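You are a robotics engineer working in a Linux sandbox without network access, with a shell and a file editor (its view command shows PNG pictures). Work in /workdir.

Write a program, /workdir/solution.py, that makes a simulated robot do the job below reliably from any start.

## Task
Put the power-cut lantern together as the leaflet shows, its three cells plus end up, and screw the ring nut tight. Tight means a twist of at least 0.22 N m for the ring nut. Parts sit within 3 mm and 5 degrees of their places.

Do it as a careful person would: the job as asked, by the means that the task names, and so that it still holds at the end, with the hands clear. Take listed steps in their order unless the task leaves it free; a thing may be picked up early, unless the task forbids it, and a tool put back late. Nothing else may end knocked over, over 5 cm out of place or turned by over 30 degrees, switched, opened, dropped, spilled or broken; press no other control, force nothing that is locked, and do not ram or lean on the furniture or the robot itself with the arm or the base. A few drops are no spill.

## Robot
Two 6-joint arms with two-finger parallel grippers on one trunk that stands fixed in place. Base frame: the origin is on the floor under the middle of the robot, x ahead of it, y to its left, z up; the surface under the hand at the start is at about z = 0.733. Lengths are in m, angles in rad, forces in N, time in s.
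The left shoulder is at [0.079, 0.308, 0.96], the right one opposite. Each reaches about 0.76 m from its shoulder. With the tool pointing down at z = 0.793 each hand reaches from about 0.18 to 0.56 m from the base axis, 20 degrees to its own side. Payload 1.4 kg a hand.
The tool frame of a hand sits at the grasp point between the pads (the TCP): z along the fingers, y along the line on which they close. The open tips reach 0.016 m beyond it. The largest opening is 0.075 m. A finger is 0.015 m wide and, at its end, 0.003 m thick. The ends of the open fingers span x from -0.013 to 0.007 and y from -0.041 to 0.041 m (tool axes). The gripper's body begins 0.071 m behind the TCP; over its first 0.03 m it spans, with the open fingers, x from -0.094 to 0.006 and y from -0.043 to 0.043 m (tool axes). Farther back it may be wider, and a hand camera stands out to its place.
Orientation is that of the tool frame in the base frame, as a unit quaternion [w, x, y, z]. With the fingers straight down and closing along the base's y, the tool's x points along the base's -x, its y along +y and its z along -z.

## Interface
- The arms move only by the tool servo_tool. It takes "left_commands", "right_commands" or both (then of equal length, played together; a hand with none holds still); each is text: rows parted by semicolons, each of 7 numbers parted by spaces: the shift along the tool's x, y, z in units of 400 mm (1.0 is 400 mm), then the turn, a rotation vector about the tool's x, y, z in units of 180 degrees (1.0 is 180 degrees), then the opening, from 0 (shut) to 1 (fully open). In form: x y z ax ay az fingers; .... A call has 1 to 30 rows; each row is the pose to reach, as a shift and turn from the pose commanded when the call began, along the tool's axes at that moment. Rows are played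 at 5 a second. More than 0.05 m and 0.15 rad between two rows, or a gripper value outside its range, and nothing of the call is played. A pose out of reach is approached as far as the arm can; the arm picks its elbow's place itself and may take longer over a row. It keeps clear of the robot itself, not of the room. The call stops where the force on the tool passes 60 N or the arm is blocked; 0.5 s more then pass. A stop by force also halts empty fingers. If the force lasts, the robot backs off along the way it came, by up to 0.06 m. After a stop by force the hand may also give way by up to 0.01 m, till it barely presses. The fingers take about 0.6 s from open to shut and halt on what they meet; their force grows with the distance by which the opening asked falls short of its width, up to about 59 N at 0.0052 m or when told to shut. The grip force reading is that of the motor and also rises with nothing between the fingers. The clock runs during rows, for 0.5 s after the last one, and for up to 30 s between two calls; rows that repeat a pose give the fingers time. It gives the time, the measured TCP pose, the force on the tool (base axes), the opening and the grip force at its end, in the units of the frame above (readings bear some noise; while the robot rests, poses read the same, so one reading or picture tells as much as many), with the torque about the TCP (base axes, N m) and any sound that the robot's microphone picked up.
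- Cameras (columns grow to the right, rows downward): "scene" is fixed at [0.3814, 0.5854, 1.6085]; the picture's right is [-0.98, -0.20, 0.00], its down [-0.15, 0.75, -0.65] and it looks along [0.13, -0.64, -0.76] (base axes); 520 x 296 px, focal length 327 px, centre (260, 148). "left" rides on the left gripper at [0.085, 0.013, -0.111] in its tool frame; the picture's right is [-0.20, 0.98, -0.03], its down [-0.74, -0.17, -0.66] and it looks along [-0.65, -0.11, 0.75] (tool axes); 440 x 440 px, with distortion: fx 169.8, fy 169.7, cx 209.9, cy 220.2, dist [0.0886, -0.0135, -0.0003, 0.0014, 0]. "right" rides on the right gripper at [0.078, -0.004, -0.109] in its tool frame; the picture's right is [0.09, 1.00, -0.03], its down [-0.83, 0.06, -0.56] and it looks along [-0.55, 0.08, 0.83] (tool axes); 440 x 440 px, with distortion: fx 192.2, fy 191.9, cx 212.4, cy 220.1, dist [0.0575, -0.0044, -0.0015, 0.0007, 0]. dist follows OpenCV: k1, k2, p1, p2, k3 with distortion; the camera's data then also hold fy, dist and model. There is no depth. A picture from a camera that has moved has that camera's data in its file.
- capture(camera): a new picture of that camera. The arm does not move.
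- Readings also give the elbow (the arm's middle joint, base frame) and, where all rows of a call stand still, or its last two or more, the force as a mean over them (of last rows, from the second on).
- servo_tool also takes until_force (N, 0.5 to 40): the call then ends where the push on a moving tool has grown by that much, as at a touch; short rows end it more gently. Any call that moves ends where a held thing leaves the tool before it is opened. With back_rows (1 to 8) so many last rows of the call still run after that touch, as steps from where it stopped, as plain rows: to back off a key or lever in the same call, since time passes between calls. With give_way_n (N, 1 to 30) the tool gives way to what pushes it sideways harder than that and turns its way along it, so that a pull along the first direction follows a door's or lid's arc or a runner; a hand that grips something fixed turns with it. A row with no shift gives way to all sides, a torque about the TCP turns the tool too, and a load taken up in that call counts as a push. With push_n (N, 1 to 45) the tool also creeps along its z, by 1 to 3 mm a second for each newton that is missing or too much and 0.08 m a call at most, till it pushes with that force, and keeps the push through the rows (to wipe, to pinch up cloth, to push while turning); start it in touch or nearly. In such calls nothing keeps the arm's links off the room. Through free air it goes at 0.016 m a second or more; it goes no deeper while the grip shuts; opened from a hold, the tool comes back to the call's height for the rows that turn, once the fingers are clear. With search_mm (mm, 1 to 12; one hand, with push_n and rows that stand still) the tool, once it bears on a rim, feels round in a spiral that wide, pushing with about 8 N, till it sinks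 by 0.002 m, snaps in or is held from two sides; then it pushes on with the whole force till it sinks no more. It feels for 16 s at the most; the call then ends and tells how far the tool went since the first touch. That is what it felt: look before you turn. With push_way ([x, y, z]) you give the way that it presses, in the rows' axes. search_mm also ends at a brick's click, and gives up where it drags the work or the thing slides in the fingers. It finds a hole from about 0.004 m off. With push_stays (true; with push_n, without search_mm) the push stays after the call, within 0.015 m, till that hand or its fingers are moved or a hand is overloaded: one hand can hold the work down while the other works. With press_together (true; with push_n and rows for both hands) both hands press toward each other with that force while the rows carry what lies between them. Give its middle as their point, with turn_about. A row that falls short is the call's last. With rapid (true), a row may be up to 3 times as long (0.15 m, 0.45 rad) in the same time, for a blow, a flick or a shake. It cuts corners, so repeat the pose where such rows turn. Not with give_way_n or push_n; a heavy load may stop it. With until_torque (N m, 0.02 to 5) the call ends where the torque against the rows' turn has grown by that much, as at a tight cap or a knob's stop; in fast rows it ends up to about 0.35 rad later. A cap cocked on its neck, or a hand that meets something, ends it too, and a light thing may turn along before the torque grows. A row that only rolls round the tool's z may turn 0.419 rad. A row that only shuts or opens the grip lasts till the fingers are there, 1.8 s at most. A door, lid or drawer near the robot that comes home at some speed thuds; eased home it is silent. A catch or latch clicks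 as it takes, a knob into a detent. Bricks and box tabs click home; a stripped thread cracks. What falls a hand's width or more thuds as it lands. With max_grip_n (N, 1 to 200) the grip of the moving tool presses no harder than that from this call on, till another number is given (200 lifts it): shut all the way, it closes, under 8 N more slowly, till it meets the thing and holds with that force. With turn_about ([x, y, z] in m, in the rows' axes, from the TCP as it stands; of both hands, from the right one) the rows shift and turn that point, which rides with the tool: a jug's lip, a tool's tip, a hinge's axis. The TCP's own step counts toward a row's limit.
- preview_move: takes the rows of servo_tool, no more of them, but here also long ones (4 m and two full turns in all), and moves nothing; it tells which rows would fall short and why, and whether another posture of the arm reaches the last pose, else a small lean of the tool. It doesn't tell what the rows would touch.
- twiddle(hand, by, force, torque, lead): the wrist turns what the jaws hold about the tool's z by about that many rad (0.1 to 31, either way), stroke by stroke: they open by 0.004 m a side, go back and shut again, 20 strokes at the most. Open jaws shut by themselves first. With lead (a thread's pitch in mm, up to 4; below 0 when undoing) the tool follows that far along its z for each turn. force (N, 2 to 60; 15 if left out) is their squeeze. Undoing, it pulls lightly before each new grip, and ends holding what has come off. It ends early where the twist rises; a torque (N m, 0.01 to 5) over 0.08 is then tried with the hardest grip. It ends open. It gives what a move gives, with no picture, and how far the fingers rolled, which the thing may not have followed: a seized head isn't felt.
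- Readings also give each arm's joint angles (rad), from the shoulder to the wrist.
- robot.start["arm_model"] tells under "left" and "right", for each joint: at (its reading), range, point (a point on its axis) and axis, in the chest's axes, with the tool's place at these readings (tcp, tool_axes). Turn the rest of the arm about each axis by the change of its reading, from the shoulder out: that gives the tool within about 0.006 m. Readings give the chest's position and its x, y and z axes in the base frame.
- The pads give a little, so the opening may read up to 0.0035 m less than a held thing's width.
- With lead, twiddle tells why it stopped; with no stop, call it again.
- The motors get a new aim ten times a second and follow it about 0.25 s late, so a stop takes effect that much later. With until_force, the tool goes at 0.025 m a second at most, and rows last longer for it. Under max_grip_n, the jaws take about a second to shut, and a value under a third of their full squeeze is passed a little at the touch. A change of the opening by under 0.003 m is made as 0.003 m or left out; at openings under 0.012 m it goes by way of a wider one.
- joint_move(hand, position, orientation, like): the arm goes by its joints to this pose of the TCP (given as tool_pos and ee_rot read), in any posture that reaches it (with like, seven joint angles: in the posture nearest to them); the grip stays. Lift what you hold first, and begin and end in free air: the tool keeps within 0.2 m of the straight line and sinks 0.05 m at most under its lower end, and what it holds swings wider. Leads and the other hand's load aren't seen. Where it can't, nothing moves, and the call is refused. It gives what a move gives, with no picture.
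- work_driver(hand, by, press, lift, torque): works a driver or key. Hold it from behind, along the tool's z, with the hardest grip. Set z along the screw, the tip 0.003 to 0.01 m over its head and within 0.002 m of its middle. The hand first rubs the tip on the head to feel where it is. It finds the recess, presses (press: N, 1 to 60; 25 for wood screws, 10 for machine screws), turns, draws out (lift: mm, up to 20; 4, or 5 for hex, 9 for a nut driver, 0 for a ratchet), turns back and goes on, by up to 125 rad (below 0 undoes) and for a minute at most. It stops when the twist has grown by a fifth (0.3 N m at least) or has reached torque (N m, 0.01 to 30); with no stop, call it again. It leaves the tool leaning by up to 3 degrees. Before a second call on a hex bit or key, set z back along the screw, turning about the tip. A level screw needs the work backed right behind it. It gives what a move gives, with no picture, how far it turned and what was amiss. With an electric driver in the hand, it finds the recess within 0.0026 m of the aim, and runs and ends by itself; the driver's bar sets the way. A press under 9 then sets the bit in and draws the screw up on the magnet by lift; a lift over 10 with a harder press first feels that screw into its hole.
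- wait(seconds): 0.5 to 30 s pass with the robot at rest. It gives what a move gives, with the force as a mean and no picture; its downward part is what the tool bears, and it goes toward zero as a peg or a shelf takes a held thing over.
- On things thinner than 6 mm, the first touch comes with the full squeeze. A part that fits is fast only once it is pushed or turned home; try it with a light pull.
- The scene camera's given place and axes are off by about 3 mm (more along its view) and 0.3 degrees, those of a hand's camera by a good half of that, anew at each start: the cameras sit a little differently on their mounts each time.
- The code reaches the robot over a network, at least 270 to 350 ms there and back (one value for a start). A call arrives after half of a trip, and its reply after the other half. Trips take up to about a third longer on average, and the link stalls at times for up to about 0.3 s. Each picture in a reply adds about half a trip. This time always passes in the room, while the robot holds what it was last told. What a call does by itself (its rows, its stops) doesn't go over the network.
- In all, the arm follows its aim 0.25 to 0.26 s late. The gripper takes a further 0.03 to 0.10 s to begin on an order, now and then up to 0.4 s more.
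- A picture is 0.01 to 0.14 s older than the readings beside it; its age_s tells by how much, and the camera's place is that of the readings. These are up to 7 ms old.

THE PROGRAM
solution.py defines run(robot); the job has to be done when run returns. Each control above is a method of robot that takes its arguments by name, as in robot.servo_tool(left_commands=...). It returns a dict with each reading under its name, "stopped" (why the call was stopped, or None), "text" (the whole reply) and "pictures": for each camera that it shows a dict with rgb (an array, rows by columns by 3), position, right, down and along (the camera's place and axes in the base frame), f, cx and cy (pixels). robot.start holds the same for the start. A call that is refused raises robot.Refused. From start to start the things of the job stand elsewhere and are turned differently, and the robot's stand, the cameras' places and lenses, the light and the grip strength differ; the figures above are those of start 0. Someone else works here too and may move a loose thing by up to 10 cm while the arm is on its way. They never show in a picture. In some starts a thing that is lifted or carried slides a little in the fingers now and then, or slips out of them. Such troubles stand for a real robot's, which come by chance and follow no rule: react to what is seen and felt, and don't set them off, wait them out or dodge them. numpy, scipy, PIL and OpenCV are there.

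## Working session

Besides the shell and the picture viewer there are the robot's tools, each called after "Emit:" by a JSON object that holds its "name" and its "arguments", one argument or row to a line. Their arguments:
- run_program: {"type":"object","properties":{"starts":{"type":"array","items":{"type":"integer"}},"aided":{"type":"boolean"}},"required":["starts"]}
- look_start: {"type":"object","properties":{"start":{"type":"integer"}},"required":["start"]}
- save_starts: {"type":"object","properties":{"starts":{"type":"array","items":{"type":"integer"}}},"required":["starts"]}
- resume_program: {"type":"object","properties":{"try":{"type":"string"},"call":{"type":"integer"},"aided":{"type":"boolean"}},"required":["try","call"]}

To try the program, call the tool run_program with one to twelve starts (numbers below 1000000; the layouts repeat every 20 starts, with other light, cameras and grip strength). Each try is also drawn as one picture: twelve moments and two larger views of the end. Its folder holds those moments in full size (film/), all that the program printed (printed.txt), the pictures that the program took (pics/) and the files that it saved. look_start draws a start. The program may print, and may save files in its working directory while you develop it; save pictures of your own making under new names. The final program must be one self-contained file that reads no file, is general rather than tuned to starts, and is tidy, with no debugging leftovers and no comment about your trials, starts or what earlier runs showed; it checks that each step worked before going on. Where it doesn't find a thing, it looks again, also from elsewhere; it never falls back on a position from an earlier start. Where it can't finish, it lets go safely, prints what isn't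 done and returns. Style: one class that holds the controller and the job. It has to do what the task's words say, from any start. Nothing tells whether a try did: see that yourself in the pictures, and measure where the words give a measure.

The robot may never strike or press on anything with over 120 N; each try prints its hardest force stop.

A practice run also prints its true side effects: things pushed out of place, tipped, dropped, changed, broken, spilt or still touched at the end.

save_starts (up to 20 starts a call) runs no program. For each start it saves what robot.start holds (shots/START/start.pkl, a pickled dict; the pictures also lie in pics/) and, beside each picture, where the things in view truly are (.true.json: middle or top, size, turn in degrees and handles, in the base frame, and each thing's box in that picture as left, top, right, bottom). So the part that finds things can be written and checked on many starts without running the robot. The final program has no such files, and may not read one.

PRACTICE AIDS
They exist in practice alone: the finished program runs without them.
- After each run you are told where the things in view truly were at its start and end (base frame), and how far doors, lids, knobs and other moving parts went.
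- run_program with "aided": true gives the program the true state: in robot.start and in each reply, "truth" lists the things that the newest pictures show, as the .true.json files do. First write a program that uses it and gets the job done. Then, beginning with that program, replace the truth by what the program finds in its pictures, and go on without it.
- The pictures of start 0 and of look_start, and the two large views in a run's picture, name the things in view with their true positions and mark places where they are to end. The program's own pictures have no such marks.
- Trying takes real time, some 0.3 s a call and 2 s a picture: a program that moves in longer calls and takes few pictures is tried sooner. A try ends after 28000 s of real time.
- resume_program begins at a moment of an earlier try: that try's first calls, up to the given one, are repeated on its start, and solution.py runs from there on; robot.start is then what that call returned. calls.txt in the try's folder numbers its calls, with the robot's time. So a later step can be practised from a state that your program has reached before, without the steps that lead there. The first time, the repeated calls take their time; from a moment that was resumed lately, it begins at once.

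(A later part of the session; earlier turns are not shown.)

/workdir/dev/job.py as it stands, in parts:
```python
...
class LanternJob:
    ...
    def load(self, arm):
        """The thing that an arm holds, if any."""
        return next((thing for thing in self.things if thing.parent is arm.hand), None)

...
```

```bash
cd /workdir; cat src/30_kin.py src/35_motion.py src/40_shapes.py
```

```text
    # ---------------------------------------------------------------- kinematics

    @staticmethod
    def chain(joints):
        """From the arm's root: the tool's pose, and the places and axes of the six joints."""
        swing, shoulder, elbow, pitch, yaw, roll = np.asarray(joints).T
        slope = shoulder + elbow + pitch - np.pi / 2
        fore, zero = shoulder + elbow - FOREARM_BEND, 0 * swing
        out = np.cumsum([zero, SHOULDER + zero, UPPER_ARM * np.sin(shoulder),
                         FOREARM * np.sin(fore), WRIST * np.cos(slope), zero], 0)
        up = np.cumsum([zero, zero, UPPER_ARM * np.cos(shoulder),
                        FOREARM * np.cos(fore), -WRIST * np.sin(slope), zero], 0)
        places = np.stack([out * np.cos(swing), out * np.sin(swing), up], -1)
        plane = spin(Z, swing) @ spin(Y, slope)
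        axes = plane @ spin(Z, yaw) @ spin(X, roll) @ TOOL_AHEAD
        hinges = np.array([Z + places[0], plane @ Y, plane @ Y, plane @ Y, plane @ Z, axes @ Z])
        return pose(places[5] + axes @ WRIST_TO_TCP, axes), places, hinges

    @staticmethod
    def unchain(tool):
        """The joint angles for a pose from the arm's root; beyond reach, those of a straight arm."""
        centre = place_of(tool) - axes_of(tool) @ WRIST_TO_TCP
        swing = np.arctan2(centre[..., 1], centre[..., 0])
        rest = spin(Z, -swing) @ axes_of(tool) @ TOOL_AHEAD.T
        slope = (np.arctan2(-rest[..., 2, 0], rest[..., 0, 0]) + 2) % (2 * np.pi) - 2
        yaw = np.arcsin(np.clip(rest[..., 1, 0], -1, 1))
        roll = np.arctan2(-rest[..., 1, 2], rest[..., 1, 1])
        out = np.hypot(centre[..., 0], centre[..., 1]) - SHOULDER - WRIST * np.cos(slope)
        up = centre[..., 2] + WRIST * np.sin(slope)
        cosine = (out ** 2 + up ** 2 - UPPER_ARM ** 2 - FOREARM ** 2) / (2 * UPPER_ARM * FOREARM)
        fold = np.arccos(np.clip(cosine, -1, 1))
        shoulder = np.arctan2(out, up) - np.arctan2(FOREARM * np.sin(fold),
                                                    UPPER_ARM + FOREARM * np.cos(fold))
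        elbow = fold + FOREARM_BEND
        return np.stack([swing, shoulder, elbow, slope + np.pi / 2 - shoulder - elbow, yaw, roll], -1)

    def jacobian(self, joints, point=ORIGIN):
        """How a point of the tool shifts, and the tool turns, with each joint."""
        tool, places, hinges = self.chain(joints)
        shifts = np.cross(hinges, place_of(tool) + axes_of(tool) @ point - places)
        return np.moveaxis(np.concatenate([shifts, hinges], -1), 0, -1)

    def bend(self, arm, angles):
        """By how much the links truly stand off the angles that are read."""
        leverage = -self.jacobian(angles, HAND_MIDDLE)[..., 2, :]
        return arm.offsets + JOINT_FLEX * np.tanh(leverage / FLEX_LEVER)

    def hand_at(self, arm, angles):
        """The true pose of the tool at these angles."""
        return arm.root.pose @ self.chain(angles + self.bend(arm, angles))[0] @ arm.hand.local

    def solve(self, arm, tools):
        """The angles that truly bring the tool to these poses, and how far inside their limits they are."""
        joints = self.unchain(inverse(arm.root.pose) @ tools @ inverse(arm.hand.local))
        angles = joints - self.bend(arm, joints - arm.offsets)
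        plain = self.unchain(pose(-arm.origin) @ tools)
        lowest, highest = np.minimum.reduce([angles, joints, plain]), np.maximum(angles, plain)
        return angles, np.minimum(lowest - JOINT_LOW, JOINT_HIGH - highest).min(-1)

    def read_pose(self, arm):
        w, x, y, z = self.reply[arm.name + "_ee_rot"]
        return pose(self.reply[arm.name + "_tool_pos"], Rotation.from_quat([x, y, z, w]).as_matrix())

    def read_joints(self, arm):
        """The motors' angles as read, sharpened by the finer reading of the tool's pose."""
        swing, shoulder, _, elbow, pitch, yaw, roll = self.reply[arm.name + "_joint angles"]
        joints = np.array([-arm.side * swing, shoulder, elbow, pitch,
                           arm.side * (yaw - np.pi / 2), -arm.side * roll])
        read, tool = self.read_pose(arm), pose(arm.origin) @ self.chain(joints)[0]
        weight = np.array([10, 10, 10, 1, 1, 1])
        miss = weight * np.r_[place_of(read) - place_of(tool), twist(axes_of(read) @ axes_of(tool).T)]
        slopes = weight[:, None] * self.jacobian(joints)
        return joints + np.linalg.solve(slopes.T @ slopes + np.eye(6), slopes.T @ miss)

    def width(self, arm):
        return self.reply[arm.name + "_width"]

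    # ---------------------------------------------------------------- moving

    def play(self, arm, commands, **options):
        """Send joint commands to the servo as rows, and take in the readings."""
        for part in np.array_split(commands, (len(commands) + 29) // 30):
            steps = step_of(inverse(self.chain(arm.command)[0]) @ self.chain(part)[0])
            rows = np.c_[steps[:, :3] / 0.4, steps[:, 3:] / np.pi,
                         np.full(len(part), arm.opening / FULL_OPENING)]
            text = ";".join(" ".join(f"{value:.7f}" for value in row) for row in rows)
            self.reply = self.robot.servo_tool(**{arm.name + "_commands": text}, **options)
            arm.command = self.read_joints(arm) if self.reply["stopped"] else part[-1]
            for each in self.arms:
                self.track(each)
            self.refresh()
            if self.reply["stopped"]:
                raise RuntimeError(f"the {arm.name} arm was stopped: {self.reply['stopped']}")

    def track(self, arm):
        """Follow the motors' readings; the farther they went, the less the hand's last error counts."""
        motors = self.read_joints(arm)
        moved, arm.motors = motors - arm.motors, motors
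        arm.angles = np.clip(arm.angles, motors - JOINT_PLAY, motors + JOINT_PLAY)
        kept = np.exp(-norm(moved) / 1.5)
        arm.hand.local = nudge(kept * step_of(arm.hand.local))
        self.doubt[arm.hand.slots] *= kept
        self.doubt[:, arm.hand.slots] *= kept
        wander = 1 + 0.2 * norm(place_of(arm.root.pose) - arm.origin) / MM
        self.loosen(arm.hand, np.sqrt(1 - kept ** 2) * np.array([wander] * 3 + [0.25] * 3))

    def follow(self, arm, path, push=0.0, **options):
        """Lead the links along a path of angles, one row each, ahead by what friction and play take."""
        at, lead = arm.angles, arm.command - arm.angles
        commands = [arm.command]
        for target in path:
            moves, way = np.abs(target - at) > 2e-4, np.sign(target - at)
            fresh = moves & ((way != arm.way) | (np.abs(target - arm.angles) > 0.1))
            lead = np.where(fresh, JOINT_SAG * -1 + way * (JOINT_LAG + JOINT_PLAY), lead)
            if len(commands) == 1 and fresh.any():
                commands += [0.55 * arm.command + 0.45 * (at + lead), 0.05 * arm.command + 0.95 * (at + lead)]
            at, arm.way = np.where(moves, target, at), np.where(moves, way, arm.way)
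            commands.append(at + lead)
        rows = [np.linspace(begin, end, int(self.length(begin, end) / 1.3) + 2)[1:]
                for begin, end in zip(commands, commands[1:] + commands[-1:])]
        arm.angles = at
        self.play(arm, np.vstack(rows), **options)

    def length(self, begin, end):
        """The way between two postures, in rows of an easy pace."""
        tools = self.chain(np.linspace(begin, end, 6))[0]
        steps = step_of(inverse(tools[:-1]) @ tools[1:])
        return 5 * max(norm(steps[:, :3], axis=1).max() / 0.035, norm(steps[:, 3:], axis=1).max() / 0.11)

    @staticmethod
    def eased(rows):
        """Shares of a way that begin and end gently, and are nowhere longer than one in rows."""
        shares = np.linspace(0, 1, int(1.3 * rows) + 4)[1:]
        return shares - 0.55 * np.sin(2 * np.pi * shares) / (2 * np.pi) - 0.25 * np.sin(4 * np.pi * shares) / (4 * np.pi)

    def swing(self, arm, angles):
        """Go straight to a posture, joint by joint alike."""
        shares = self.eased(self.length(arm.angles, angles))
        self.follow(arm, arm.angles + np.outer(shares, angles - arm.angles))

    def slide(self, arm, tool, pace=0.015, **options):
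        """Bring the tool to a pose along a straight line, by up to pace in a row."""
        step = step_of(inverse(arm.hand.pose) @ tool)
        shares = self.eased(max(norm(step[:3]) / pace, norm(step[3:]) / 0.1))
        path, slack = self.solve(arm, arm.hand.pose @ nudge(np.outer(shares, step)))
        if slack[-1] < -0.1:
            raise RuntimeError(f"a pose is beyond the {arm.name} arm's reach")
        self.follow(arm, path, **options)

    def set_fingers(self, arm, opening, force=200):
        arm.opening = opening
        self.play(arm, np.tile(arm.command, (2, 1)), max_grip_n=force)

    # ---------------------------------------------------------------- shapes

    @staticmethod
    def read_profile(text):
        corners = [corner.split() for corner in text.split(",")]
        points = np.array([corner[:2] for corner in corners], float) * MM
        along = unit(np.diff(points, axis=0))
        return Record(points=points, normals=along[:, ::-1] * [1, -1],
                      sharp=np.array([corner[2].isupper() for corner in corners]),
                      colours=[corner[2].lower() for corner in corners],
                      clear=corners[0][2] == "C")

    def pieces(self, thing):
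        """The turned solids of a thing with their poses."""
        if thing.kind == "base":
            return [(self.solids["plate"], thing.pose), (self.solids["rod"], thing.pose)] + [
                (self.solids["cup"], thing.pose @ pose(place)) for place in CUP_PLACES]
        if thing.kind == "nut":
            return [(self.solids["nut"], thing.pose),
                    (self.solids["ring"], thing.pose @ pose(RING_HEIGHT * Z, spin(X, np.pi / 2)))]
        return [(self.solids[thing.kind], thing.pose)]

    @staticmethod
    def solid_edges(solid, eye, spacing):
        """Points, tangents and outward normals along the edges that a solid shows to an eye."""
        radius, height = solid.points.T
        counts = np.where(radius > 0, np.maximum(8, 2 * np.pi * radius / spacing), 0).astype(int)
        corner = np.repeat(np.arange(len(radius)), counts)
        angle = np.concatenate([np.arange(n) * 2 * np.pi / max(n, 1) for n in counts])
        out = np.c_[np.cos(angle), np.sin(angle), 0 * angle]
        toward = np.c_[out @ eye - radius[corner], eye[2] - height[corner]]
        before = solid.normals[np.maximum(corner - 1, 0)]
        after = solid.normals[np.minimum(corner, len(radius) - 2)]
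        facing = ((before * toward).sum(1) > 0) * 1 + ((after * toward).sum(1) > 0)
        convex = before[:, 0] * after[:, 1] > before[:, 1] * after[:, 0]
        keep = (facing == 1) & convex | (facing == 2) & solid.sharp[corner] | solid.clear
        mean = unit(before + after)
        edges = [np.hstack([out * radius[corner, None] + Z * height[corner, None], np.cross(Z, out),
                            out * mean[:, :1] + Z * mean[:, 1:]])[keep]]
        for start, end, normal in zip(solid.points, solid.points[1:], solid.normals):
            cosine = (normal @ start - normal[1] * eye[2]) / (normal[0] * np.hypot(*eye[:2]) + 1e-12)
            count = int(norm(end - start) / spacing)
            if abs(cosine) >= 1 or count < 1 or normal[0] <= 0:
                continue
            line = start + np.outer((np.arange(count) + 0.5) / count, end - start)
            for side in (-1, 1):
                angle = np.arctan2(eye[1], eye[0]) + side * np.arccos(cosine)
                plane = np.array([[np.cos(angle), np.sin(angle), 0], Z])
                ways = np.r_[unit(end - start) @ plane, normal @ plane]
                edges.append(np.hstack([line @ plane, np.tile(ways, (count, 1))]))
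        return np.split(np.vstack(edges), 3, axis=1)

    @staticmethod
    def solid_hides(solid, eye, points):
        """Whether the solid stands between each point and the eye."""
        hides = np.zeros(len(points), bool)
        rays = unit(eye - points)
        middle = Z * solid.points[:, 1].mean()
        near = norm(np.cross(middle - points, rays), axis=1) < norm(solid.points - middle[1:], axis=1).max()
        (x, y, z), (u, v, w) = points[near].T[:, :, None], rays[near].T[:, :, None]
        (radius, height), (out, up) = solid.points[:-1].T, np.diff(solid.points, axis=0).T
        offset, slope = radius * up + (z - height) * out, w * out
        a = (u * u + v * v) * up ** 2 - slope ** 2 + 1e-20
        b = (x * u + y * v) * up ** 2 - offset * slope
        c = (x * x + y * y) * up ** 2 - offset ** 2
        square = np.where(up == 0, 0, b * b - a * c)
        for sign in (-1, 1):
            way = (-b + sign * np.sqrt(np.maximum(square, 0))) / a
            share = ((np.hypot(x + way * u, y + way * v) - radius) * out
                     + (z + way * w - height) * up) / (out ** 2 + up ** 2)
            hides[near] |= ((square >= 0) & (way > 0) & (share >= 0) & (share <= 1)
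                            & (way < norm(eye - points[near], axis=1)[:, None])).any(1)
        return hides

    @staticmethod
    def hand_balls(width):
        """Centres and radii of balls that fill a hand with its fingers this far apart."""
        half, balls = width / MM / 2, []
        for z, radius in FINGER_SLICES:
            for x in np.linspace(7 - radius, radius - 6 - 0.85 * (16 - z), 4):
                balls += [(x, side * (half + radius), z, radius) for side in (-1, 1)]
        span = max(30, half + 12)
        balls += [(x, y, -74, 14) for x, y in zip(*grid(np.linspace(-81, -6, 5), np.linspace(-span, span, 6)))]
        balls += [(-44, 0, z, 33) for z in (-105, -130, -160)] + [(-85, 0, -166, 36)]
        balls += [(x, 0, -110, 9) for x in range(-5, 70, 14)]
        return np.array(balls) * MM

    def body_balls(self, arm, angles, width):
        """Centres (for each posture) and radii of balls that fill an arm, its hand and last its camera."""
        tool, places, _ = self.chain(angles + self.bend(arm, angles))
        camera = carry(arm.camera.local, -10 * MM * Z)
        balls = np.vstack([self.hand_balls(width), np.r_[camera, 26 * MM]])
        links = np.concatenate([np.linspace(places[2], places[3], 7), np.linspace(places[3], places[4], 3)[1:]])
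        centres = np.concatenate([carry(arm.root.pose, np.moveaxis(links, 0, -2)),
                                  carry(arm.root.pose @ tool @ arm.hand.local, balls[:, :3])], -2)
        return centres, np.r_[[42 * MM] * len(links), balls[:, 3]]
```

```bash
cd /workdir; cat src/50_vision.py src/55_search.py src/58_look.py
```

```text
    # ---------------------------------------------------------------- pictures

    @staticmethod
    def camera_pose(picture):
        axes = np.array([picture["right"], picture["down"], picture["along"]]).T
        return pose(picture["position"], turn(twist(axes)))

    def snap(self, camera):
        """A new picture with its camera's data and the balls of the arms that may stand in its way."""
        picture = self.robot.capture(camera=camera.name)["pictures"][camera.name]
        screens = []
        for arm in self.arms:
            centres, radii = self.body_balls(arm, arm.angles, self.width(arm))
            balls = np.c_[carry(inverse(camera.pose), centres), 1.2 * radii + 2 * MM]
            screens.append(balls[norm(balls[:, :3], axis=1) > 1.3 * balls[:, 3]])
        image = cv2.GaussianBlur(np.asarray(picture["rgb"], np.float32), (0, 0), 0.6)
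        return Record(camera=camera, pose=camera.pose, image=image, maps=self.make_maps(image),
                      screens=np.vstack(screens), lens=np.asarray(picture.get("dist", np.zeros(5))),
                      focus=np.array([picture["f"], picture.get("fy", picture["f"])]),
                      centre=np.array([picture["cx"], picture["cy"]]) - 0.5)

    @staticmethod
    def make_maps(image):
        """Per pixel: the edge's strength and doubled direction, and the colour as in TINTS."""
        scale = 3 + 0.06 * image.mean(2, keepdims=True)
        dx, dy = (cv2.Sobel(image, cv2.CV_32F, a, 1 - a) / 8 / scale for a in (1, 0))
        power = 1 + (dx * dx + dy * dy).sum(2)
        red, green, blue = np.moveaxis(np.log(image + 6), 2, 0)
        return Record(edges=np.dstack([(dx * dx - dy * dy).sum(2) / power, 2 * (dx * dy).sum(2) / power]),
                      tints=np.dstack([(red + green + blue) / 3, red - green, green - blue]))

    @staticmethod
    def project(view, points):
        """Pixels of points, and whether each lies in the picture."""
        local = (points - place_of(view.pose)) @ axes_of(view.pose)
        depth = np.maximum(local[..., 2], 1e-3)
        x, y = np.clip(local[..., 0] / depth, -3, 3), np.clip(local[..., 1] / depth, -3, 3)
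        k1, k2, p1, p2, k3 = view.lens
        r2 = x * x + y * y
        scale = 1 + r2 * (k1 + r2 * (k2 + r2 * k3))
        pixels = view.centre + view.focus * np.stack(
            [x * scale + 2 * p1 * x * y + p2 * (r2 + 2 * x * x),
             y * scale + 2 * p2 * x * y + p1 * (r2 + 2 * y * y)], -1)
        size = np.array(view.image.shape[1::-1])
        return pixels, (local[..., 2] > 0.02) & (r2 < 2.6) & ((pixels > 2) & (pixels < size - 3)).all(-1)

    @staticmethod
    def sample(image, pixels, method=cv2.INTER_LINEAR):
        return cv2.remap(image, pixels.astype(np.float32), None, method, borderMode=cv2.BORDER_REPLICATE)

    @staticmethod
    def screened(points, balls):
        """Whether a ball stands between the origin and each point."""
        along = np.clip(unit(points) @ balls[:, :3].T, 0, norm(points, axis=-1, keepdims=True))
        return ((balls[:, :3] ** 2).sum(1) + along * (along - 2 * unit(points) @ balls[:, :3].T)
                < balls[:, 3] ** 2).any(-1)

    def visible(self, view, points, things=()):
        """Whether each point is in the picture, behind no arm and none of the things."""
        seen = self.project(view, points)[1]
        seen[seen] = ~self.screened(carry(inverse(view.pose), points[seen]), view.screens)
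        for thing in things:
            for solid, frame in self.pieces(thing):
                if not solid.clear and seen.any():
                    back = inverse(frame)
                    seen[seen] = ~self.solid_hides(solid, carry(back, place_of(view.pose)),
                                                   carry(back, points[seen]))
        return seen

    def outline(self, view, things, others=(), pitch=2.5):
        """Points, tangents and the things' numbers along their visible edges, about pitch pixels apart."""
        edges = [np.zeros((0, 10))]
        for number, thing in enumerate(things):
            for solid, frame in self.pieces(thing):
                eye = carry(inverse(frame), place_of(view.pose))
                spacing = pitch * max(norm(eye - Z * solid.points[:, 1].mean()), 0.08) / view.focus[0]
                points, tangents, normals = self.solid_edges(solid, eye, spacing)
                edges.append(np.c_[carry(frame, points), tangents @ axes_of(frame).T,
                                   carry(frame, points + 0.15 * MM * normals), [number] * len(points)])
        edges = np.vstack(edges)
        edges = edges[self.visible(view, edges[:, 6:9], [*things, *others])]
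        return edges[:, :3], edges[:, 3:6], edges[:, 9].astype(int)

    def edge_pixels(self, view, points, tangents):
        """Pixels of edge points and the directions across the edges there."""
        pixels = self.project(view, points)[0]
        along = unit(self.project(view, points + 0.1 * MM * tangents)[0] - pixels)
        return pixels, along[..., ::-1] * [1, -1]

    # ---------------------------------------------------------------- fitting

    def crossings(self, view, pixels, across, span):
        """Offsets and strengths (0 to 1) of the edges met across each pixel, within span."""
        offsets = np.arange(-span - 1.5, span + 1.6, 0.5)
        lines = pixels[:, None] + offsets[:, None] * across[:, None]
        along = across[:, None, ::-1] * [1, -1]
        colour = sum(self.sample(view.image, lines + side * along, cv2.INTER_CUBIC)
                     for side in (-1, 0, 1)) / 3
        slope = norm(colour[:, 2:] - colour[:, :-2], axis=2)
        left, middle, right = slope[:, :-2], slope[:, 1:-1], slope[:, 2:]
        peak = (middle > left) & (middle >= right)
        shift = 0.25 * (right - left) / np.maximum(2 * middle - left - right, 1e-6)
        contrast = (middle / (3 + 0.06 * colour[:, 2:-2].mean(2))) ** 2
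        return offsets[2:-2] + peak * shift, peak * contrast / (1 + contrast)

    def edge_slopes(self, view, things):
        """Pixels and cross directions of the things' edges, and how far they move with each slot."""
        points, tangents, owners = self.outline(view, things)
        pixels, across = self.edge_pixels(view, points, tangents)
        moved = self.project(view, points[:, None] + 1e-5 * np.eye(3))[0] - pixels[:, None]
        shifts = (moved * across[:, None]).sum(2) / 1e-5
        steps = np.hstack([shifts, np.cross(points, shifts)])
        slopes = -steps @ self.slopes(view.camera, ORIGIN)
        for number, thing in enumerate(things):
            slopes[owners == number] += steps[owners == number] @ self.slopes(thing, ORIGIN)
        return pixels, across, slopes

    def fit(self, view, things):
        """Correct the filter till the things' outlines lie on the edges of the newest picture."""
        total, doubt = np.zeros(len(self.doubt)), self.doubt
        for span in (10, 5, 3, 2):
            pixels, across, slopes = self.edge_slopes(view, things)
            if len(pixels) == 0:
                break
            offsets, strengths = self.crossings(view, pixels, across, span)
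            expected = np.sqrt(np.abs((slopes @ self.doubt * slopes).sum(1, keepdims=True)))
            change = 0 * total
            for blur in np.geomspace(span / 2, max(span / 6, 0.5), 6):
                blur = np.minimum(blur, 0.6 + 1.2 * expected)
                shares = strengths * np.exp(-0.5 * ((offsets - (slopes @ change)[:, None]) / blur) ** 2)
                weights = shares / (0.25 + shares.sum(1, keepdims=True)) / (2 * blur) ** 2
                stiffness = (slopes.T * weights.sum(1)) @ slopes
                doubt = np.linalg.solve(np.eye(len(total)) + self.doubt @ stiffness, self.doubt)
                change = doubt @ (slopes.T @ (weights * offsets).sum(1) + stiffness @ total) - total
            self.correct(change)
            total, view.pose = total + change, view.camera.pose
        self.doubt = (doubt + doubt.T) / 2

    # ---------------------------------------------------------------- finding

    def faces(self, thing, eye, spacing):
        """Points on the faces of a thing that are turned to the eye, and their colours."""
        found, colours = [], []
        for solid, frame in self.pieces(thing):
            for start, end, normal, colour in zip(solid.points, solid.points[1:], solid.normals, solid.colours):
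                order = np.arange(round(np.pi * (start[0] + end[0]) * norm(end - start) / spacing ** 2))
                radius, height = (start + np.outer((order + 0.5) / max(len(order), 1), end - start) + 0.2 * MM * normal).T
                out = np.c_[np.cos(2.4 * order), np.sin(2.4 * order), 0 * order]
                points = carry(frame, out * radius[:, None] + Z * height[:, None])
                normals = (out * normal[0] + Z * normal[1]) @ axes_of(frame).T
                found.append(points[(unit(eye - points) * normals).sum(1) > 0.25])
                colours += [colour] * len(found[-1])
        return np.vstack(found), np.array(colours, str)

    def sketch(self, view, things, others):
        """The edges and coloured spots that things show in a view."""
        points, tangents, _ = self.outline(view, things, others, 3)
        faces = [self.faces(thing, place_of(view.pose), RINGS[thing.kind][0][1] * MM / 4) for thing in things]
        spots, colours = np.vstack([face[0] for face in faces]), np.concatenate([face[1] for face in faces])
        seen = self.visible(view, spots, [*things, *others])
        return Record(points=points, tangents=tangents, spots=spots[seen],
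                      tints=np.array([TINTS[colour] for colour in colours[seen]]))

    def stock_sketch(self, kind, slant, distance):
        """The sketch of a lone part in its own axes, as seen from its x side, slant away from its top."""
        if (kind, slant, distance) not in self.sketches:
            axes = spin(Y, slant + np.pi)
            eye = pose(PARTS[kind].middle * MM * Z - distance * axes[:, 2], axes)
            focus = 3.2 * distance / np.sqrt(RINGS[kind][0][1]) / MM
            view = Record(pose=eye, image=np.zeros((9999, 9999, 0)), screens=np.zeros((0, 4)),
                          lens=np.zeros(5), focus=np.full(2, focus), centre=np.full(2, 5000))
            self.sketches[kind, slant, distance] = self.sketch(view, [Record(kind=kind, pose=np.eye(4))], ())
        return self.sketches[kind, slant, distance]

    def likeness(self, view, sketch, motions):
        """From 0 to 1: how well the sketch suits the picture after each of the motions."""
        if len(sketch.points) == 0 or len(sketch.spots) == 0:
            return np.zeros(len(motions))
        pixels, across = self.edge_pixels(view, carry(motions, sketch.points),
                                          sketch.tangents @ np.swapaxes(axes_of(motions), 1, 2))
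        found, u, v = self.sample(view.maps.edges, pixels), across[..., 0], across[..., 1]
        edges = (found[..., 0] * (u * u - v * v) + found[..., 1] * 2 * u * v).mean(1)
        found = self.sample(view.maps.tints, self.project(view, carry(motions, sketch.spots))[0])
        misses = (((found - sketch.tints[:, :3]) / sketch.tints[:, 3:]) ** 2).sum(2)
        return (0.15 + edges) * (1 / (1 + misses ** 3 / 4)).mean(1)

    def glance(self, view, kind, poses):
        """The likeness of a part at each of many poses, by stock sketches that ignore its spin."""
        eyes = (inverse(poses) @ view.pose)[:, :3, 3] - PARTS[kind].middle * MM * Z
        poses = poses @ pose(ORIGIN, spin(Z, np.arctan2(eyes[:, 1], eyes[:, 0])))
        bins, owners = np.unique(np.round(np.c_[np.arccos(unit(eyes)[:, 2]) / 0.15,
                                                np.log(norm(eyes, axis=1)) / 0.5]), axis=0, return_inverse=True)
        scores = np.zeros(len(poses))
        for number, (slant, distance) in enumerate(bins):
            sketch = self.stock_sketch(kind, 0.15 * slant, np.exp(0.5 * distance))
            members = np.flatnonzero(owners.ravel() == number)
            for some in np.array_split(members, len(members) // 1000 + 1):
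                scores[some] = self.likeness(view, sketch, poses[some])
        return scores

    def resting(self, kind, places, yaws, lying):
        """Poses of a part that stands, or lies with its top toward yaws, with its middle over places."""
        part = PARTS[kind]
        height = self.table.pose[2, 3] + (part.side if lying else part.middle) * MM
        axes = spin(Z, yaws) @ spin(Y, np.pi / 2 * lying)
        return pose(places * [1, 1, 0] + height * Z, axes) @ pose(-part.middle * MM * Z)

    @staticmethod
    def middle(thing):
        return place_of(thing.pose @ pose(PARTS[thing.kind].middle * MM * Z))

    def footroom(self, kind, places, others):
        """The gap between a part whose middle is at each of the places and the nearest other thing."""
        gaps = [norm((places - self.middle(thing))[..., :2], axis=-1) - RINGS[thing.kind][0][1] * MM
                for thing in others if thing.parent is self.table]
        return np.min(gaps + [np.ones(places.shape[:-1])], 0) - RINGS[kind][0][1] * MM

    def likely_places(self, view, kind, height, others):
        """Free places over the table, some pixels apart, where a picture shows one of a part's colours."""
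        eye, step = place_of(view.pose), 1.8 / view.focus[0]
        bearing, slant = grid(np.arange(0, 2 * np.pi, step), np.tan(np.arange(step, 1.3, step)))
        places = eye + (eye[2] - height) * (np.c_[slant * np.cos(bearing), slant * np.sin(bearing), 0 * slant] - Z)
        places = places[(np.abs(places[:, :2] - [0.53, 0]) < [0.36, 0.62]).all(1)]
        places = places[self.project(view, places)[1]]
        colours = {colour for solid, _ in self.pieces(Record(kind=kind, pose=np.eye(4))) for colour in solid.colours}
        suits = sum(norm((view.maps.tints - TINTS[colour][:3]) / TINTS[colour][3:], axis=2) < 1.5
                    for colour in colours - {"m"})
        column, row = np.round(self.project(view, places)[0]).astype(int).T
        places = places[cv2.blur(suits.astype(np.float32), (7, 7))[row, column] > 0.3]
        return places[self.visible(view, places, others) & (self.footroom(kind, places, others) > -4 * MM)]

    def proposals(self, view, kind, lying, others):
        """The few poses on the table at which a part suits one picture best."""
        height = self.middle(Record(kind=kind, pose=self.resting(kind, ORIGIN, 0, lying)))[2]
        places = self.likely_places(view, kind, height, others)
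        if len(places) == 0:
            return []
        which, yaws = grid(np.arange(len(places)), np.arange(0, 360, 20) * DEG if lying else [0])
        poses = self.resting(kind, places[which], yaws, lying)
        scores, best = self.glance(view, kind, poses), []
        for _ in range(4):
            best.append(poses[scores.argmax()])
            scores[norm(places[which] - places[which[scores.argmax()]], axis=1) < 0.02] = -1
        return best

    def judge(self, views, thing, others, motions=np.eye(4)[None]):
        """A thing's likeness after each of the motions, as a mean over the views that show it."""
        total, weights = 0, 1
        for view in views:
            sketch = self.sketch(view, [thing], others)
            weight = np.sqrt(len(sketch.points))
            total, weights = total + weight * self.likeness(view, sketch, motions), weights + weight
        return total / weights

    def polish(self, views, kind, where, others):
        """The pose on the table near where at which a part suits the views best, with its likeness."""
        trial = Record(kind=kind, pose=where)
        middle, lying = PARTS[kind].middle * MM * Z, where[2, 2] < 0.5
        turns = {"base": grid([0], np.arange(0, 120, 12)), "nut": grid([0, 180 * lying], [0, 45, 90, 135])}
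        for scale in (1, 0.5, 0.25):
            steps = self.random.normal(size=(150, 6)) * scale * MM_DEG * [3, 3, 0, 0, 0, 14 * lying]
            motions = nudge(steps, self.middle(trial))
            scores = self.judge(views, trial, others, motions)
            trial.pose, trial.likeness = motions[scores.argmax()] @ trial.pose, scores.max()
            if scale == 1 and kind in turns:
                trial = max((Record(kind=kind, pose=trial.pose @ nudge(np.r_[ORIGIN, X * flip * DEG], middle)
                                    @ pose(ORIGIN, spin(Z, angle * DEG))) for flip, angle in zip(*turns[kind])),
                            key=lambda turned: self.judge(views, turned, others)[0])
        return trial

    def search(self, views, part, lying):
        """The best pose on the table for a part in these views, with its likeness."""
        others = [thing for thing in self.things if thing is not part]
        poses = np.array([where for view in views for where in self.proposals(view, part.kind, lying, others)])
        if len(poses) == 0:
            return Record(likeness=0)
        middles = place_of(poses @ pose(PARTS[part.kind].middle * MM * Z))
        shown = np.array([self.visible(view, middles, others) for view in views])
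        scores = (shown * [self.glance(view, part.kind, poses) for view in views]).sum(0) / (shown.sum(0) + 0.5)
        trials = []
        for _ in range(2):
            trials.append(self.polish(views, part.kind, poses[scores.argmax()], others))
            scores[norm(middles - middles[scores.argmax()], axis=1) < 0.02] = -1
        return max(trials, key=lambda trial: trial.likeness)

    def catch(self, view):
        """Bring a camera whose pose is in much doubt near enough to the truth for edges to be fitted."""
        sketch = self.sketch(view, self.things, ())
        if len(sketch.points) < 30:
            return
        slopes = self.slopes(self.table, ORIGIN) - self.slopes(view.camera, ORIGIN)
        variances, ways = np.linalg.eigh(slopes @ self.doubt @ slopes.T)
        ways = (ways * np.sqrt(np.abs(variances))).T
        pixels = self.project(view, carry(nudge(np.vstack([0 * ways[0], 0.01 * ways])), sketch.points))[0]
        mixes, sizes, _ = np.linalg.svd((pixels[1:] - pixels[0]).reshape(6, -1) * 100, full_matrices=False)
        sizes /= np.sqrt(len(sketch.points))
        if sizes[0] < 4:
            return
        shares = np.transpose(grid(*(np.linspace(-3.3, 3.3, int(3 * size) | 1) * (size > 0.7) for size in sizes[:3])))
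        shares = shares[norm(shares, axis=1) < 3.6]
        steps = shares @ (mixes.T @ ways)[:3]
        scores = self.likeness(view, sketch, nudge(steps)) - 0.002 * (shares ** 2).sum(1)
        self.correct(self.doubt @ slopes.T @ np.linalg.solve(slopes @ self.doubt @ slopes.T, steps[scores.argmax()]))
        view.pose = view.camera.pose

    # ---------------------------------------------------------------- looking

    def look(self, camera):
        """Take a picture and learn from all that it shows."""
        view = self.snap(camera)
        if self.things:
            self.catch(view)
            self.fit(view, self.things)
        self.views.append(view)
        return view

    def stand(self, part, where):
        """Note that a part rests on the table at about this pose."""
        self.attach(part, self.table, where, [5, 5, 0, 0, 0, 8], PARTS[part.kind].middle * MM * Z)
        self.things = [thing for thing in self.things if thing is not part] + [part]

    def discover(self, views, kinds, least):
        """Search the views for the parts of these kinds that are not yet found."""
        for kind in kinds:
            for part in self.missing():
                if part.kind == kind:
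                    found = max((self.search(views, part, lying) for lying in {False, kind == "nut"}),
                                key=lambda trial: trial.likeness)
                    if found.likeness < least:
                        break
                    self.stand(part, found.pose)

    def missing(self):
        return [part for part in self.parts if not any(part is thing for thing in self.things)]

    def lookout(self, arm, number):
        x, y, z, yaw, tilt = LOOKOUTS[number]
        return self.solve(arm, pose([x, arm.side * y, z], aim(arm.side * yaw * DEG, tilt * DEG)))[0]

    def survey(self):
        """Find all parts, and learn the arms' errors on the way."""
        for arm in self.arms:
            self.swing(arm, self.lookout(arm, 0))
        view = self.look(self.scene)
        for kind in ("housing", "base", "hood", "cell"):
            self.discover([view], [kind], 0.35)
        self.fit(view, self.things)
        for number in range(len(LOOKOUTS)):
            for arm in self.arms:
                if number:
                    self.swing(arm, self.lookout(arm, number))
                self.look(arm.camera)
            if number >= 2:
                self.discover(self.views, ("housing", "base", "hood", "cell", "nut", "tower", "globe"), 0.25)
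```

```bash
cd /workdir; cat solution.py dev/rec.py dev/replay.py dev/off.py dev/build.sh dev/mont.py dev/truth.py; ls runs
```

```text
import sys; sys.path.insert(0,'/workdir/dev')
from rec import *
def run(robot):
    watchdog(1200); R=Rec(robot); J=LanternJob(R); fine=[]
    try:
        J.survey(); print(errors(J,R.start['truth']))
        if int(abs(R.start['left_tool_pos'][0])*1e4)%3==0:
            a=J.arms[0]; J.swing(J.arms[1],J.lookout(J.arms[1],0)); J.swing(a,J.solve(a,pose([.44,.05,.975],aim(-.5,.6)))[0]); J.look(a.camera); T0=a.hand.pose
            for i in range(14):
                goal=pose(J.random.normal(size=3)*[.002,.002,.004])@T0; o=[]
                for k in range(3):
                    J.slide(a,goal,pace=.004); o.append((place_of(a.hand.pose)-place_of(goal))/MM); fine.append((J.solve(a,goal)[0],a.angles,a.motors,a.command,a.way))
                b=a.hand.pose; J.look(a.camera); print(*np.round(o,1),'seen',np.round((place_of(a.hand.pose)-place_of(b))/MM,1))
    except Exception: traceback.print_exc(file=sys.stdout)
    R.save(fine=fine)
# dev helpers for runs: recording proxy, truth comparison
from off import *
from lib import watchdog
import traceback
class Rec:
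    def __init__(s,robot): s.robot=robot; s.start=robot.start; s.Refused=robot.Refused; s.log=[]; s.truth=robot.start.get('truth')
    def __getattr__(s,n):
        def f(**k):
            r=getattr(s.robot,n)(**k); s.log.append((n,k,r))
            if n=='capture' and r.get('truth'): s.truth=r['truth']
            extra=[l for l in r['text'].split('\n') if not l.startswith(('clock','left_','right_','chest','left joints','right joints','truth')) and l.strip()]
            if extra and n!='capture': print('  #%d'%len(s.log),' / '.join(extra)[:260])
            return r
        return f
    def save(s,**more): pickle.dump(dict(start=s.start,log=s.log,**more),open('data.pkl','wb'))
def errors(J,T):
    T=things_of(T); o=[]
    for p in J.things:
        c=[(J.middle(p)-J.middle(t))/MM for t in T if t.kind==p.kind]
        if c: o.append('%s %.0f %.0f %.0f'%(p.kind[:3],*min(c,key=norm)))
    return ' | '.join(o)+' missing '+str([p.kind for p in J.missing()])
# offline replay of recorded pictures through the job's vision
from off import *
class Fake:
    def __init__(s,start): s.start=start; s.pics=dict(start['pictures'])
    def capture(s,camera): return {'pictures':{camera:s.pics[camera]}}
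def feed(J,e):
    J.reply=e['r']; J.robot.pics[e['cam']]=e['pic']
    for a in J.arms: J.track(a)
    J.refresh(); return J.scene if e['cam']=='scene' else J.arms[e['cam']=='right'].camera
import sys,pickle,time,glob; sys.path.insert(0,'/workdir/dev')
from job import *
import job
from mont import mont
np.set_printoptions(precision=2,suppress=True,linewidth=170)
def things_of(T):
    out=[]
    for t in T:
        k=t['name'].split()[-1]
        if k=='leaflet': continue
        c=np.array(t['centre'],float); R=spin(Z,t['yaw']*DEG)
        if t['tilt']>60 and t['tilt']<120: R=R@spin(Y,t['tilt']*DEG); c=c-R[:,2]*t['size'][2]/2
        else: c[2]=t['foot_top_z'][0]
        out.append(Record(kind=k,pose=pose(c,R)))
    return out
def draw(J,view,things,scale=2,others=(),crop=None,gamma=.7,col=(0,0,255)):
    im=(255*(np.clip(view.image[:,:,::-1],0,255)/255.)**gamma).astype(np.uint8); im=cv2.resize(im,None,fx=scale,fy=scale,interpolation=cv2.INTER_CUBIC)
    px=np.zeros((0,2))
    if things:
        px=J.project(view,J.outline(view,things,others)[0])[0]
        for p in px: cv2.circle(im,tuple(np.round(((p+.5)*scale-.5)*16).astype(int)),10,col,-1,cv2.LINE_AA,4)
    if crop and len(px):
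        c=((px.min(0)+px.max(0))/2*scale); im=cv2.getRectSubPix(im,crop,tuple(np.round(c)+.5))
    return im[::-1,::-1].copy() if view.image.shape[0]==440 else im
#!/bin/bash
cd /workdir; cat src/*.py > dev/job.py; python3 -m py_compile dev/job.py
import sys,cv2,numpy as np,glob,os
def mont(ims,cols,out,scale=1):
    h=max(i.shape[0] for i in ims); w=max(i.shape[1] for i in ims)
    rows=(len(ims)+cols-1)//cols; M=np.zeros((rows*h,cols*w,3),np.uint8)
    for k,i in enumerate(ims): M[k//cols*h:k//cols*h+i.shape[0],k%cols*w:k%cols*w+i.shape[1]]=i
    if scale!=1: M=cv2.resize(M,None,fx=scale,fy=scale,interpolation=cv2.INTER_CUBIC if scale>1 else cv2.INTER_AREA)
    cv2.imwrite(out,M)
if __name__=='__main__':
    # mont.py cols scale crop(x0,y0,x1,y1|-) files...
    cols=int(sys.argv[1]); sc=float(sys.argv[2]); crop=sys.argv[3]; ims=[]
    for f in sys.argv[4:]:
        i=cv2.imread(f)
        if f.endswith('_left.png') or f.endswith('_right.png'): i=i[::-1,::-1].copy()
        if crop!='-':
            x0,y0,x1,y1=map(int,crop.split(',')); i=i[y0:y1,x0:x1]
        g=float(os.environ.get('G',1)); i=(255*(i/255.)**g).astype(np.uint8)
        i=cv2.resize(i,None,fx=sc,fy=sc,interpolation=cv2.INTER_CUBIC if sc>=1 else cv2.INTER_AREA)
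        cv2.putText(i,os.path.basename(f)[:-4],(3,12),0,0.4,(0,255,255),1); ims.append(i)
    mont(ims,cols,'/tmp/a.png')
import json,pickle,numpy as np
def truth(s):
    th={}
    for c in ['scene','left','right']:
        for t in json.load(open(f'/workdir/shots/{s}/pics/000_{c}.true.json'))['things']:
            th[(t['name'],tuple(t['centre']))]=t
    return list(th.values())
def start(s): return pickle.load(open(f'/workdir/shots/{s}/start.pkl','rb'))
003_start0
005_start0
005_start1
006_start0
007_start2
008_start2
009_start13
009_start16
009_start2
009_start4
010_start13
010_start16
010_start2
010_start4
011_start1
011_start11
011_start12
011_start13
011_start16
011_start18
011_start2
011_start3
011_start4
011_start5
011_start8
011_start9
```

View /workdir/start0/pics/000_scene.png

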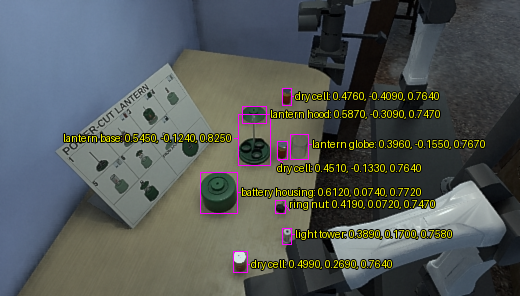

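```bash
cd /workdir/dev; cat lib.py | head -60; cat > t6.py <<'E'
from off import *
np.set_printoptions(precision=1,suppress=True,linewidth=200,formatter={'float':lambda x:'%6.1f'%x})
d=pickle.load(open('../runs/011_start1/data.pkl','rb')); F=d['fine']
for i in range(1,24):
    g,a,m,c,w=F[i]; p=F[i-1]
    print('dc',(c-p[3])*1e3,'dm',(m-p[2])*1e3,'c-m',(c-m)*1e3)
print(d['log'][-2][2]['text'])
E
python3 t6.py
```

```text
import numpy as np, pickle, time
from scipy.spatial.transform import Rotation as Rot
np.set_printoptions(precision=4,suppress=True,linewidth=170)
DOWN=np.diag([-1.,1,-1])
def rv(w):
    a=np.sqrt(w[0]*w[0]+w[1]*w[1]+w[2]*w[2])
    K=np.array([[0,-w[2],w[1]],[w[2],0,-w[0]],[-w[1],w[0],0.]])
    if a<1e-9: return np.eye(3)+K
    return np.eye(3)+np.sin(a)/a*K+(1-np.cos(a))/a**2*K@K
def lg(R): return Rot.from_matrix(R).as_rotvec()
def ori(yaw,tilt): return rv([0,0,np.radians(yaw)])@rv([0,-np.radians(tilt),0])@DOWN
def pose(r,h): return np.array(r[h+'_tool_pos']), Rot.from_quat(r[h+'_ee_rot'],scalar_first=True).as_matrix()
IDX=[0,1,3,4,5,6]
class Kin:
    def __init__(s,start,h):
        m=start['arm_model'][h]; c=np.array([0,0,0.9602]); s.h=h
        s.at=np.array(m['at'])[IDX]; s.rng=np.array(m['range'])[IDX]; s.pt=np.array(m['point'])[IDX]+c
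        s.ax=np.array(m['axis'])[IDX]; s.ax/=np.linalg.norm(s.ax,axis=1)[:,None]
        s.tcp=np.array(m['tcp'])+c; s.R=Rot.from_matrix(np.array(m['tool_axes']).T).as_matrix()
    def fk(s,q,full=False):
        R=np.eye(3); t=np.zeros(3); P=[];A=[]
        for i in range(6):
            P.append(R@s.pt[i]+t); A.append(R@s.ax[i])
            r=rv(s.ax[i]*(q[i]-s.at[i])); t=t+R@(s.pt[i]-r@s.pt[i]); R=R@r
        p=R@s.tcp+t
        if full: return p,R@s.R,np.array(P),np.array(A)
        return p,R@s.R
    def jac(s,q):
        p,R,P,A=s.fk(q,True); return np.vstack([np.cross(A,p-P).T,A.T])
    def ik(s,p,R,q):
        q=np.array(q,float)
        for k in range(60):
            p1,R1,P,A=s.fk(q,True); e=np.r_[p-p1,0.2*lg(R@R1.T)]
            if np.abs(e).max()<1e-6: break
            J=np.vstack([np.cross(A,p1-P).T,0.2*A.T]); d=np.linalg.solve(J.T@J+1e-5*np.eye(6),J.T@e)
            q=np.clip(q+d*min(1,0.3/np.abs(d).max()),s.rng[:,0],s.rng[:,1])
        return q,np.abs(e).max()
    def read(s,r):
        return s.ik(*pose(r,s.h),np.array(r[s.h+'_joint angles'])[IDX])[0]
class Bot:
    def __init__(s,robot):
        s.robot=robot; s.r=robot.start; s.kin={h:Kin(robot.start,h) for h in('left','right')}
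        s.cmd={h:pose(s.r,h) for h in s.kin}; s.qc={h:s.kin[h].read(s.r) for h in s.kin}; s.g={h:1. for h in s.kin}; s.log=[]; s.pics=[]
    def q(s,h): return s.kin[h].read(s.r)
    def play(s,h,qs,g=None,**kw):
        if g is not None: s.g[h]=g
        p0,R0=s.cmd[h]; rows=[]
        for q in qs:
            p,R=s.kin[h].fk(q); rows.append(np.r_[R0.T@(p-p0)/0.4,lg(R0.T@R)/np.pi,s.g[h]])
        s.r=s.robot.servo_tool(**{h+'_commands':';'.join(' '.join('%.7f'%v for v in row) for row in rows)},**kw)
        s.cmd[h]=(p,R); s.qc[h]=np.array(qs[-1])
        s.log.append(dict(h=h,qs=np.array(qs),q=s.q(h),r={k:v for k,v in s.r.items() if k!='pictures'}))
        if s.r['stopped']: print('STOP',s.r['stopped'])
        return s.r
    def line(s,h,p,R,g=None,**kw):
        p0,R0=s.cmd[h]; d=np.array(p)-p0; w=lg(R@R0.T); n=int(max(np.linalg.norm(d)/0.03,np.linalg.norm(w)/0.1))+1
        q=s.qc[h]; qs=[]
        for k in range(1,n+1):
            q,e=s.kin[h].ik(p0+d*k/n,rv(w*k/n)@R0,q); qs.append(q)
        if e>1e-3: print('unreach',h,p,e)
dc [   0.0   -1.1    0.0    1.8  -37.6   30.2] dm [  -0.0   -4.1   -0.3    3.7  -14.3   10.6] c-m [  -6.8  -30.4  -25.9   24.2   -9.5   11.0]
dc [   0.0    0.0    0.0    0.0   37.8  -30.2] dm [  -1.0    0.0   -2.3    3.4   14.2   -4.5] c-m [  -5.8  -30.4  -23.5   20.8   14.0  -14.6]
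dc [  30.6   64.7   41.1  -59.2  -41.8   36.6] dm [  17.9   13.1    2.6  -11.9  -12.8    8.0] c-m [   6.8   21.2   15.0  -26.6  -15.0   14.0]
dc [   0.0  -55.0    0.2   -1.2   37.8  -30.1] dm [   1.9   -4.4    4.0   -9.2    5.1   -0.9] c-m [   5.0  -29.4   11.2  -18.6   17.7  -15.1]
dc [ -19.8    0.0  -36.5   49.1    0.0    0.0] dm [  -6.7   -0.3   -2.4    8.4    3.0   -4.5] c-m [  -8.1  -29.2  -22.9   22.1   14.8  -10.6]
dc [ -13.9   66.0  -34.0   22.6    5.5   -8.2] dm [ -15.1   11.9  -29.7   18.1    5.9   -7.0] c-m [  -7.0   24.9  -27.2   26.7   14.4  -11.9]
dc [   0.0    0.0   -4.3    2.8  -35.5    0.0] dm [  -1.9    4.1   -7.0    7.3   -3.9    0.4] c-m [  -5.1   20.8  -24.4   22.3  -17.2  -12.3]
dc [  19.8  -55.0   40.7  -50.2    0.0   -0.3] dm [   6.9   -2.7    0.3   -1.6   -2.7   -1.2] c-m [   7.8  -31.5   16.0  -26.3  -14.5  -11.4]
dc [   9.1  -33.7   60.9  -27.9   -2.1   32.9] dm [  10.3  -29.8   53.8  -26.0   -1.8    8.7] c-m [   6.6  -35.4   23.1  -28.3  -14.8   12.8]
dc [   0.0   -2.9    7.2   -1.8    0.0  -30.1] dm [   0.5   -7.1   11.7   -5.1   -1.5   -3.2] c-m [   6.1  -31.2   18.6  -25.0  -13.3  -14.2]
dc [ -19.7   57.9  -44.6   50.8   35.1   30.1] dm [  -6.2    2.7    0.2    4.3    6.3    3.7] c-m [  -7.4   24.0  -26.2   21.6   15.5   12.2]
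dc [  25.6   17.4  -45.9   24.8  -42.0    4.8] dm [  11.4   17.6  -46.6   24.5  -12.1    4.6] c-m [   6.9   23.9  -25.6   21.8  -14.4   12.5]
dc [   0.0    0.0    0.0    0.0   37.8    0.0] dm [   1.9   -0.2   -0.4    0.9    4.9    1.5] c-m [   5.0   24.0  -25.1   20.9   18.5   11.0]
dc [ -19.8    0.0    0.0  -46.6    0.0  -27.9] dm [  -8.3    6.0   -9.4   -0.4    4.6   -3.0] c-m [  -6.6   18.0  -15.7  -25.2   13.9  -13.9]
dc [  24.8  -54.5   56.8  -18.4  -39.9   33.2] dm [   7.8   -3.8   23.2  -22.8   -6.1    6.2] c-m [  10.4  -32.7   17.9  -20.8  -19.9   13.1]
dc [   0.0    0.0    3.2   47.9    0.0  -30.2] dm [   6.1   -1.5    2.8    5.5   -8.0   -0.8] c-m [   4.2  -31.2   18.2   21.6  -11.9  -16.2]
dc [ -19.8   -0.2    0.2  -47.8   37.8   -0.4] dm [  -6.2   -1.1    5.0   -2.1    6.9   -7.6] c-m [  -9.3  -30.3   13.5  -24.1   19.0   -9.0]
dc [ -11.9   -1.5    2.3   -4.3    6.6   -3.3] dm [ -11.5   -0.3    1.0   -7.3   10.2   -1.7] c-m [  -9.7  -31.4   14.8  -21.1   15.4  -10.6]
dc [   0.0    0.0    0.0   47.8  -37.8   -0.3] dm [  -4.3   -2.4    4.5    4.1   -4.6    0.1] c-m [  -5.4  -29.0   10.3   22.7  -17.8  -11.0]
dc [  19.8   55.0  -36.1    0.0    0.0   -0.4] dm [   9.4    3.7   -4.9    2.9   -4.5   -0.4] c-m [   5.0   22.3  -20.9   19.7  -13.3  -11.0]
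dc [ -22.0    4.2   42.9  -57.5   38.3   -3.6] dm [  -7.4    6.1    1.4   -2.9    5.9   -1.8] c-m [  -9.6   20.4   20.7  -34.9   19.1  -12.8]
dc [   0.0  -54.8    6.0   -9.6    0.0   -1.8] dm [  -2.9   -2.4    4.2  -15.3    5.1   -3.7] c-m [  -6.7  -32.0   22.5  -29.2   14.0  -10.8]
dc [   0.0    0.0    1.8   57.5  -37.8   27.3] dm [  -1.0   -2.5    9.2    3.1   -4.8    3.2] c-m [  -5.6  -29.5   15.2   25.1  -19.0   13.3]
clock: 172.4
left_tool_pos: [0.4418, 0.0419, 0.9787]
left_ee_rot: [0.289, 0.225, 0.927, -0.084]
left_wrist_force: [-4.6, 3.3, -2.0]
left_moment: [-0.03, -0.11, 0.06]
left_width: 0.0749
left_gripper_force: 0.1
left_joint angles: [0.6, 0.335, 0.0, 1.508, 0.688, 1.616, 0.108]
left_elbow: [0.1478, 0.24, 1.209]
right_tool_pos: [0.3081, -0.3617, 1.0282]
right_ee_rot: [0.155, -0.238, 0.958, 0.037]
right_wrist_force: [3.1, -0.1, 2.1]
right_moment: [-0.04, 0.11, -0.08]
right_width: 0.0749
right_gripper_force: 0.1
right_joint angles: [-0.269, -0.14, 0.0, 1.749, 1.295, 1.356, -0.731]
right_elbow: [0.0439, -0.296, 1.2208]
left joints allow a turn about the tool's z of: [2.094, -1.92]
chest position: [0.0, 0.0001, 0.9601]
chest axes: [[1.0, 0.0, 0.0], [0.0, 1.0, 0.0], [0.0, 0.0, 1.0]]
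```

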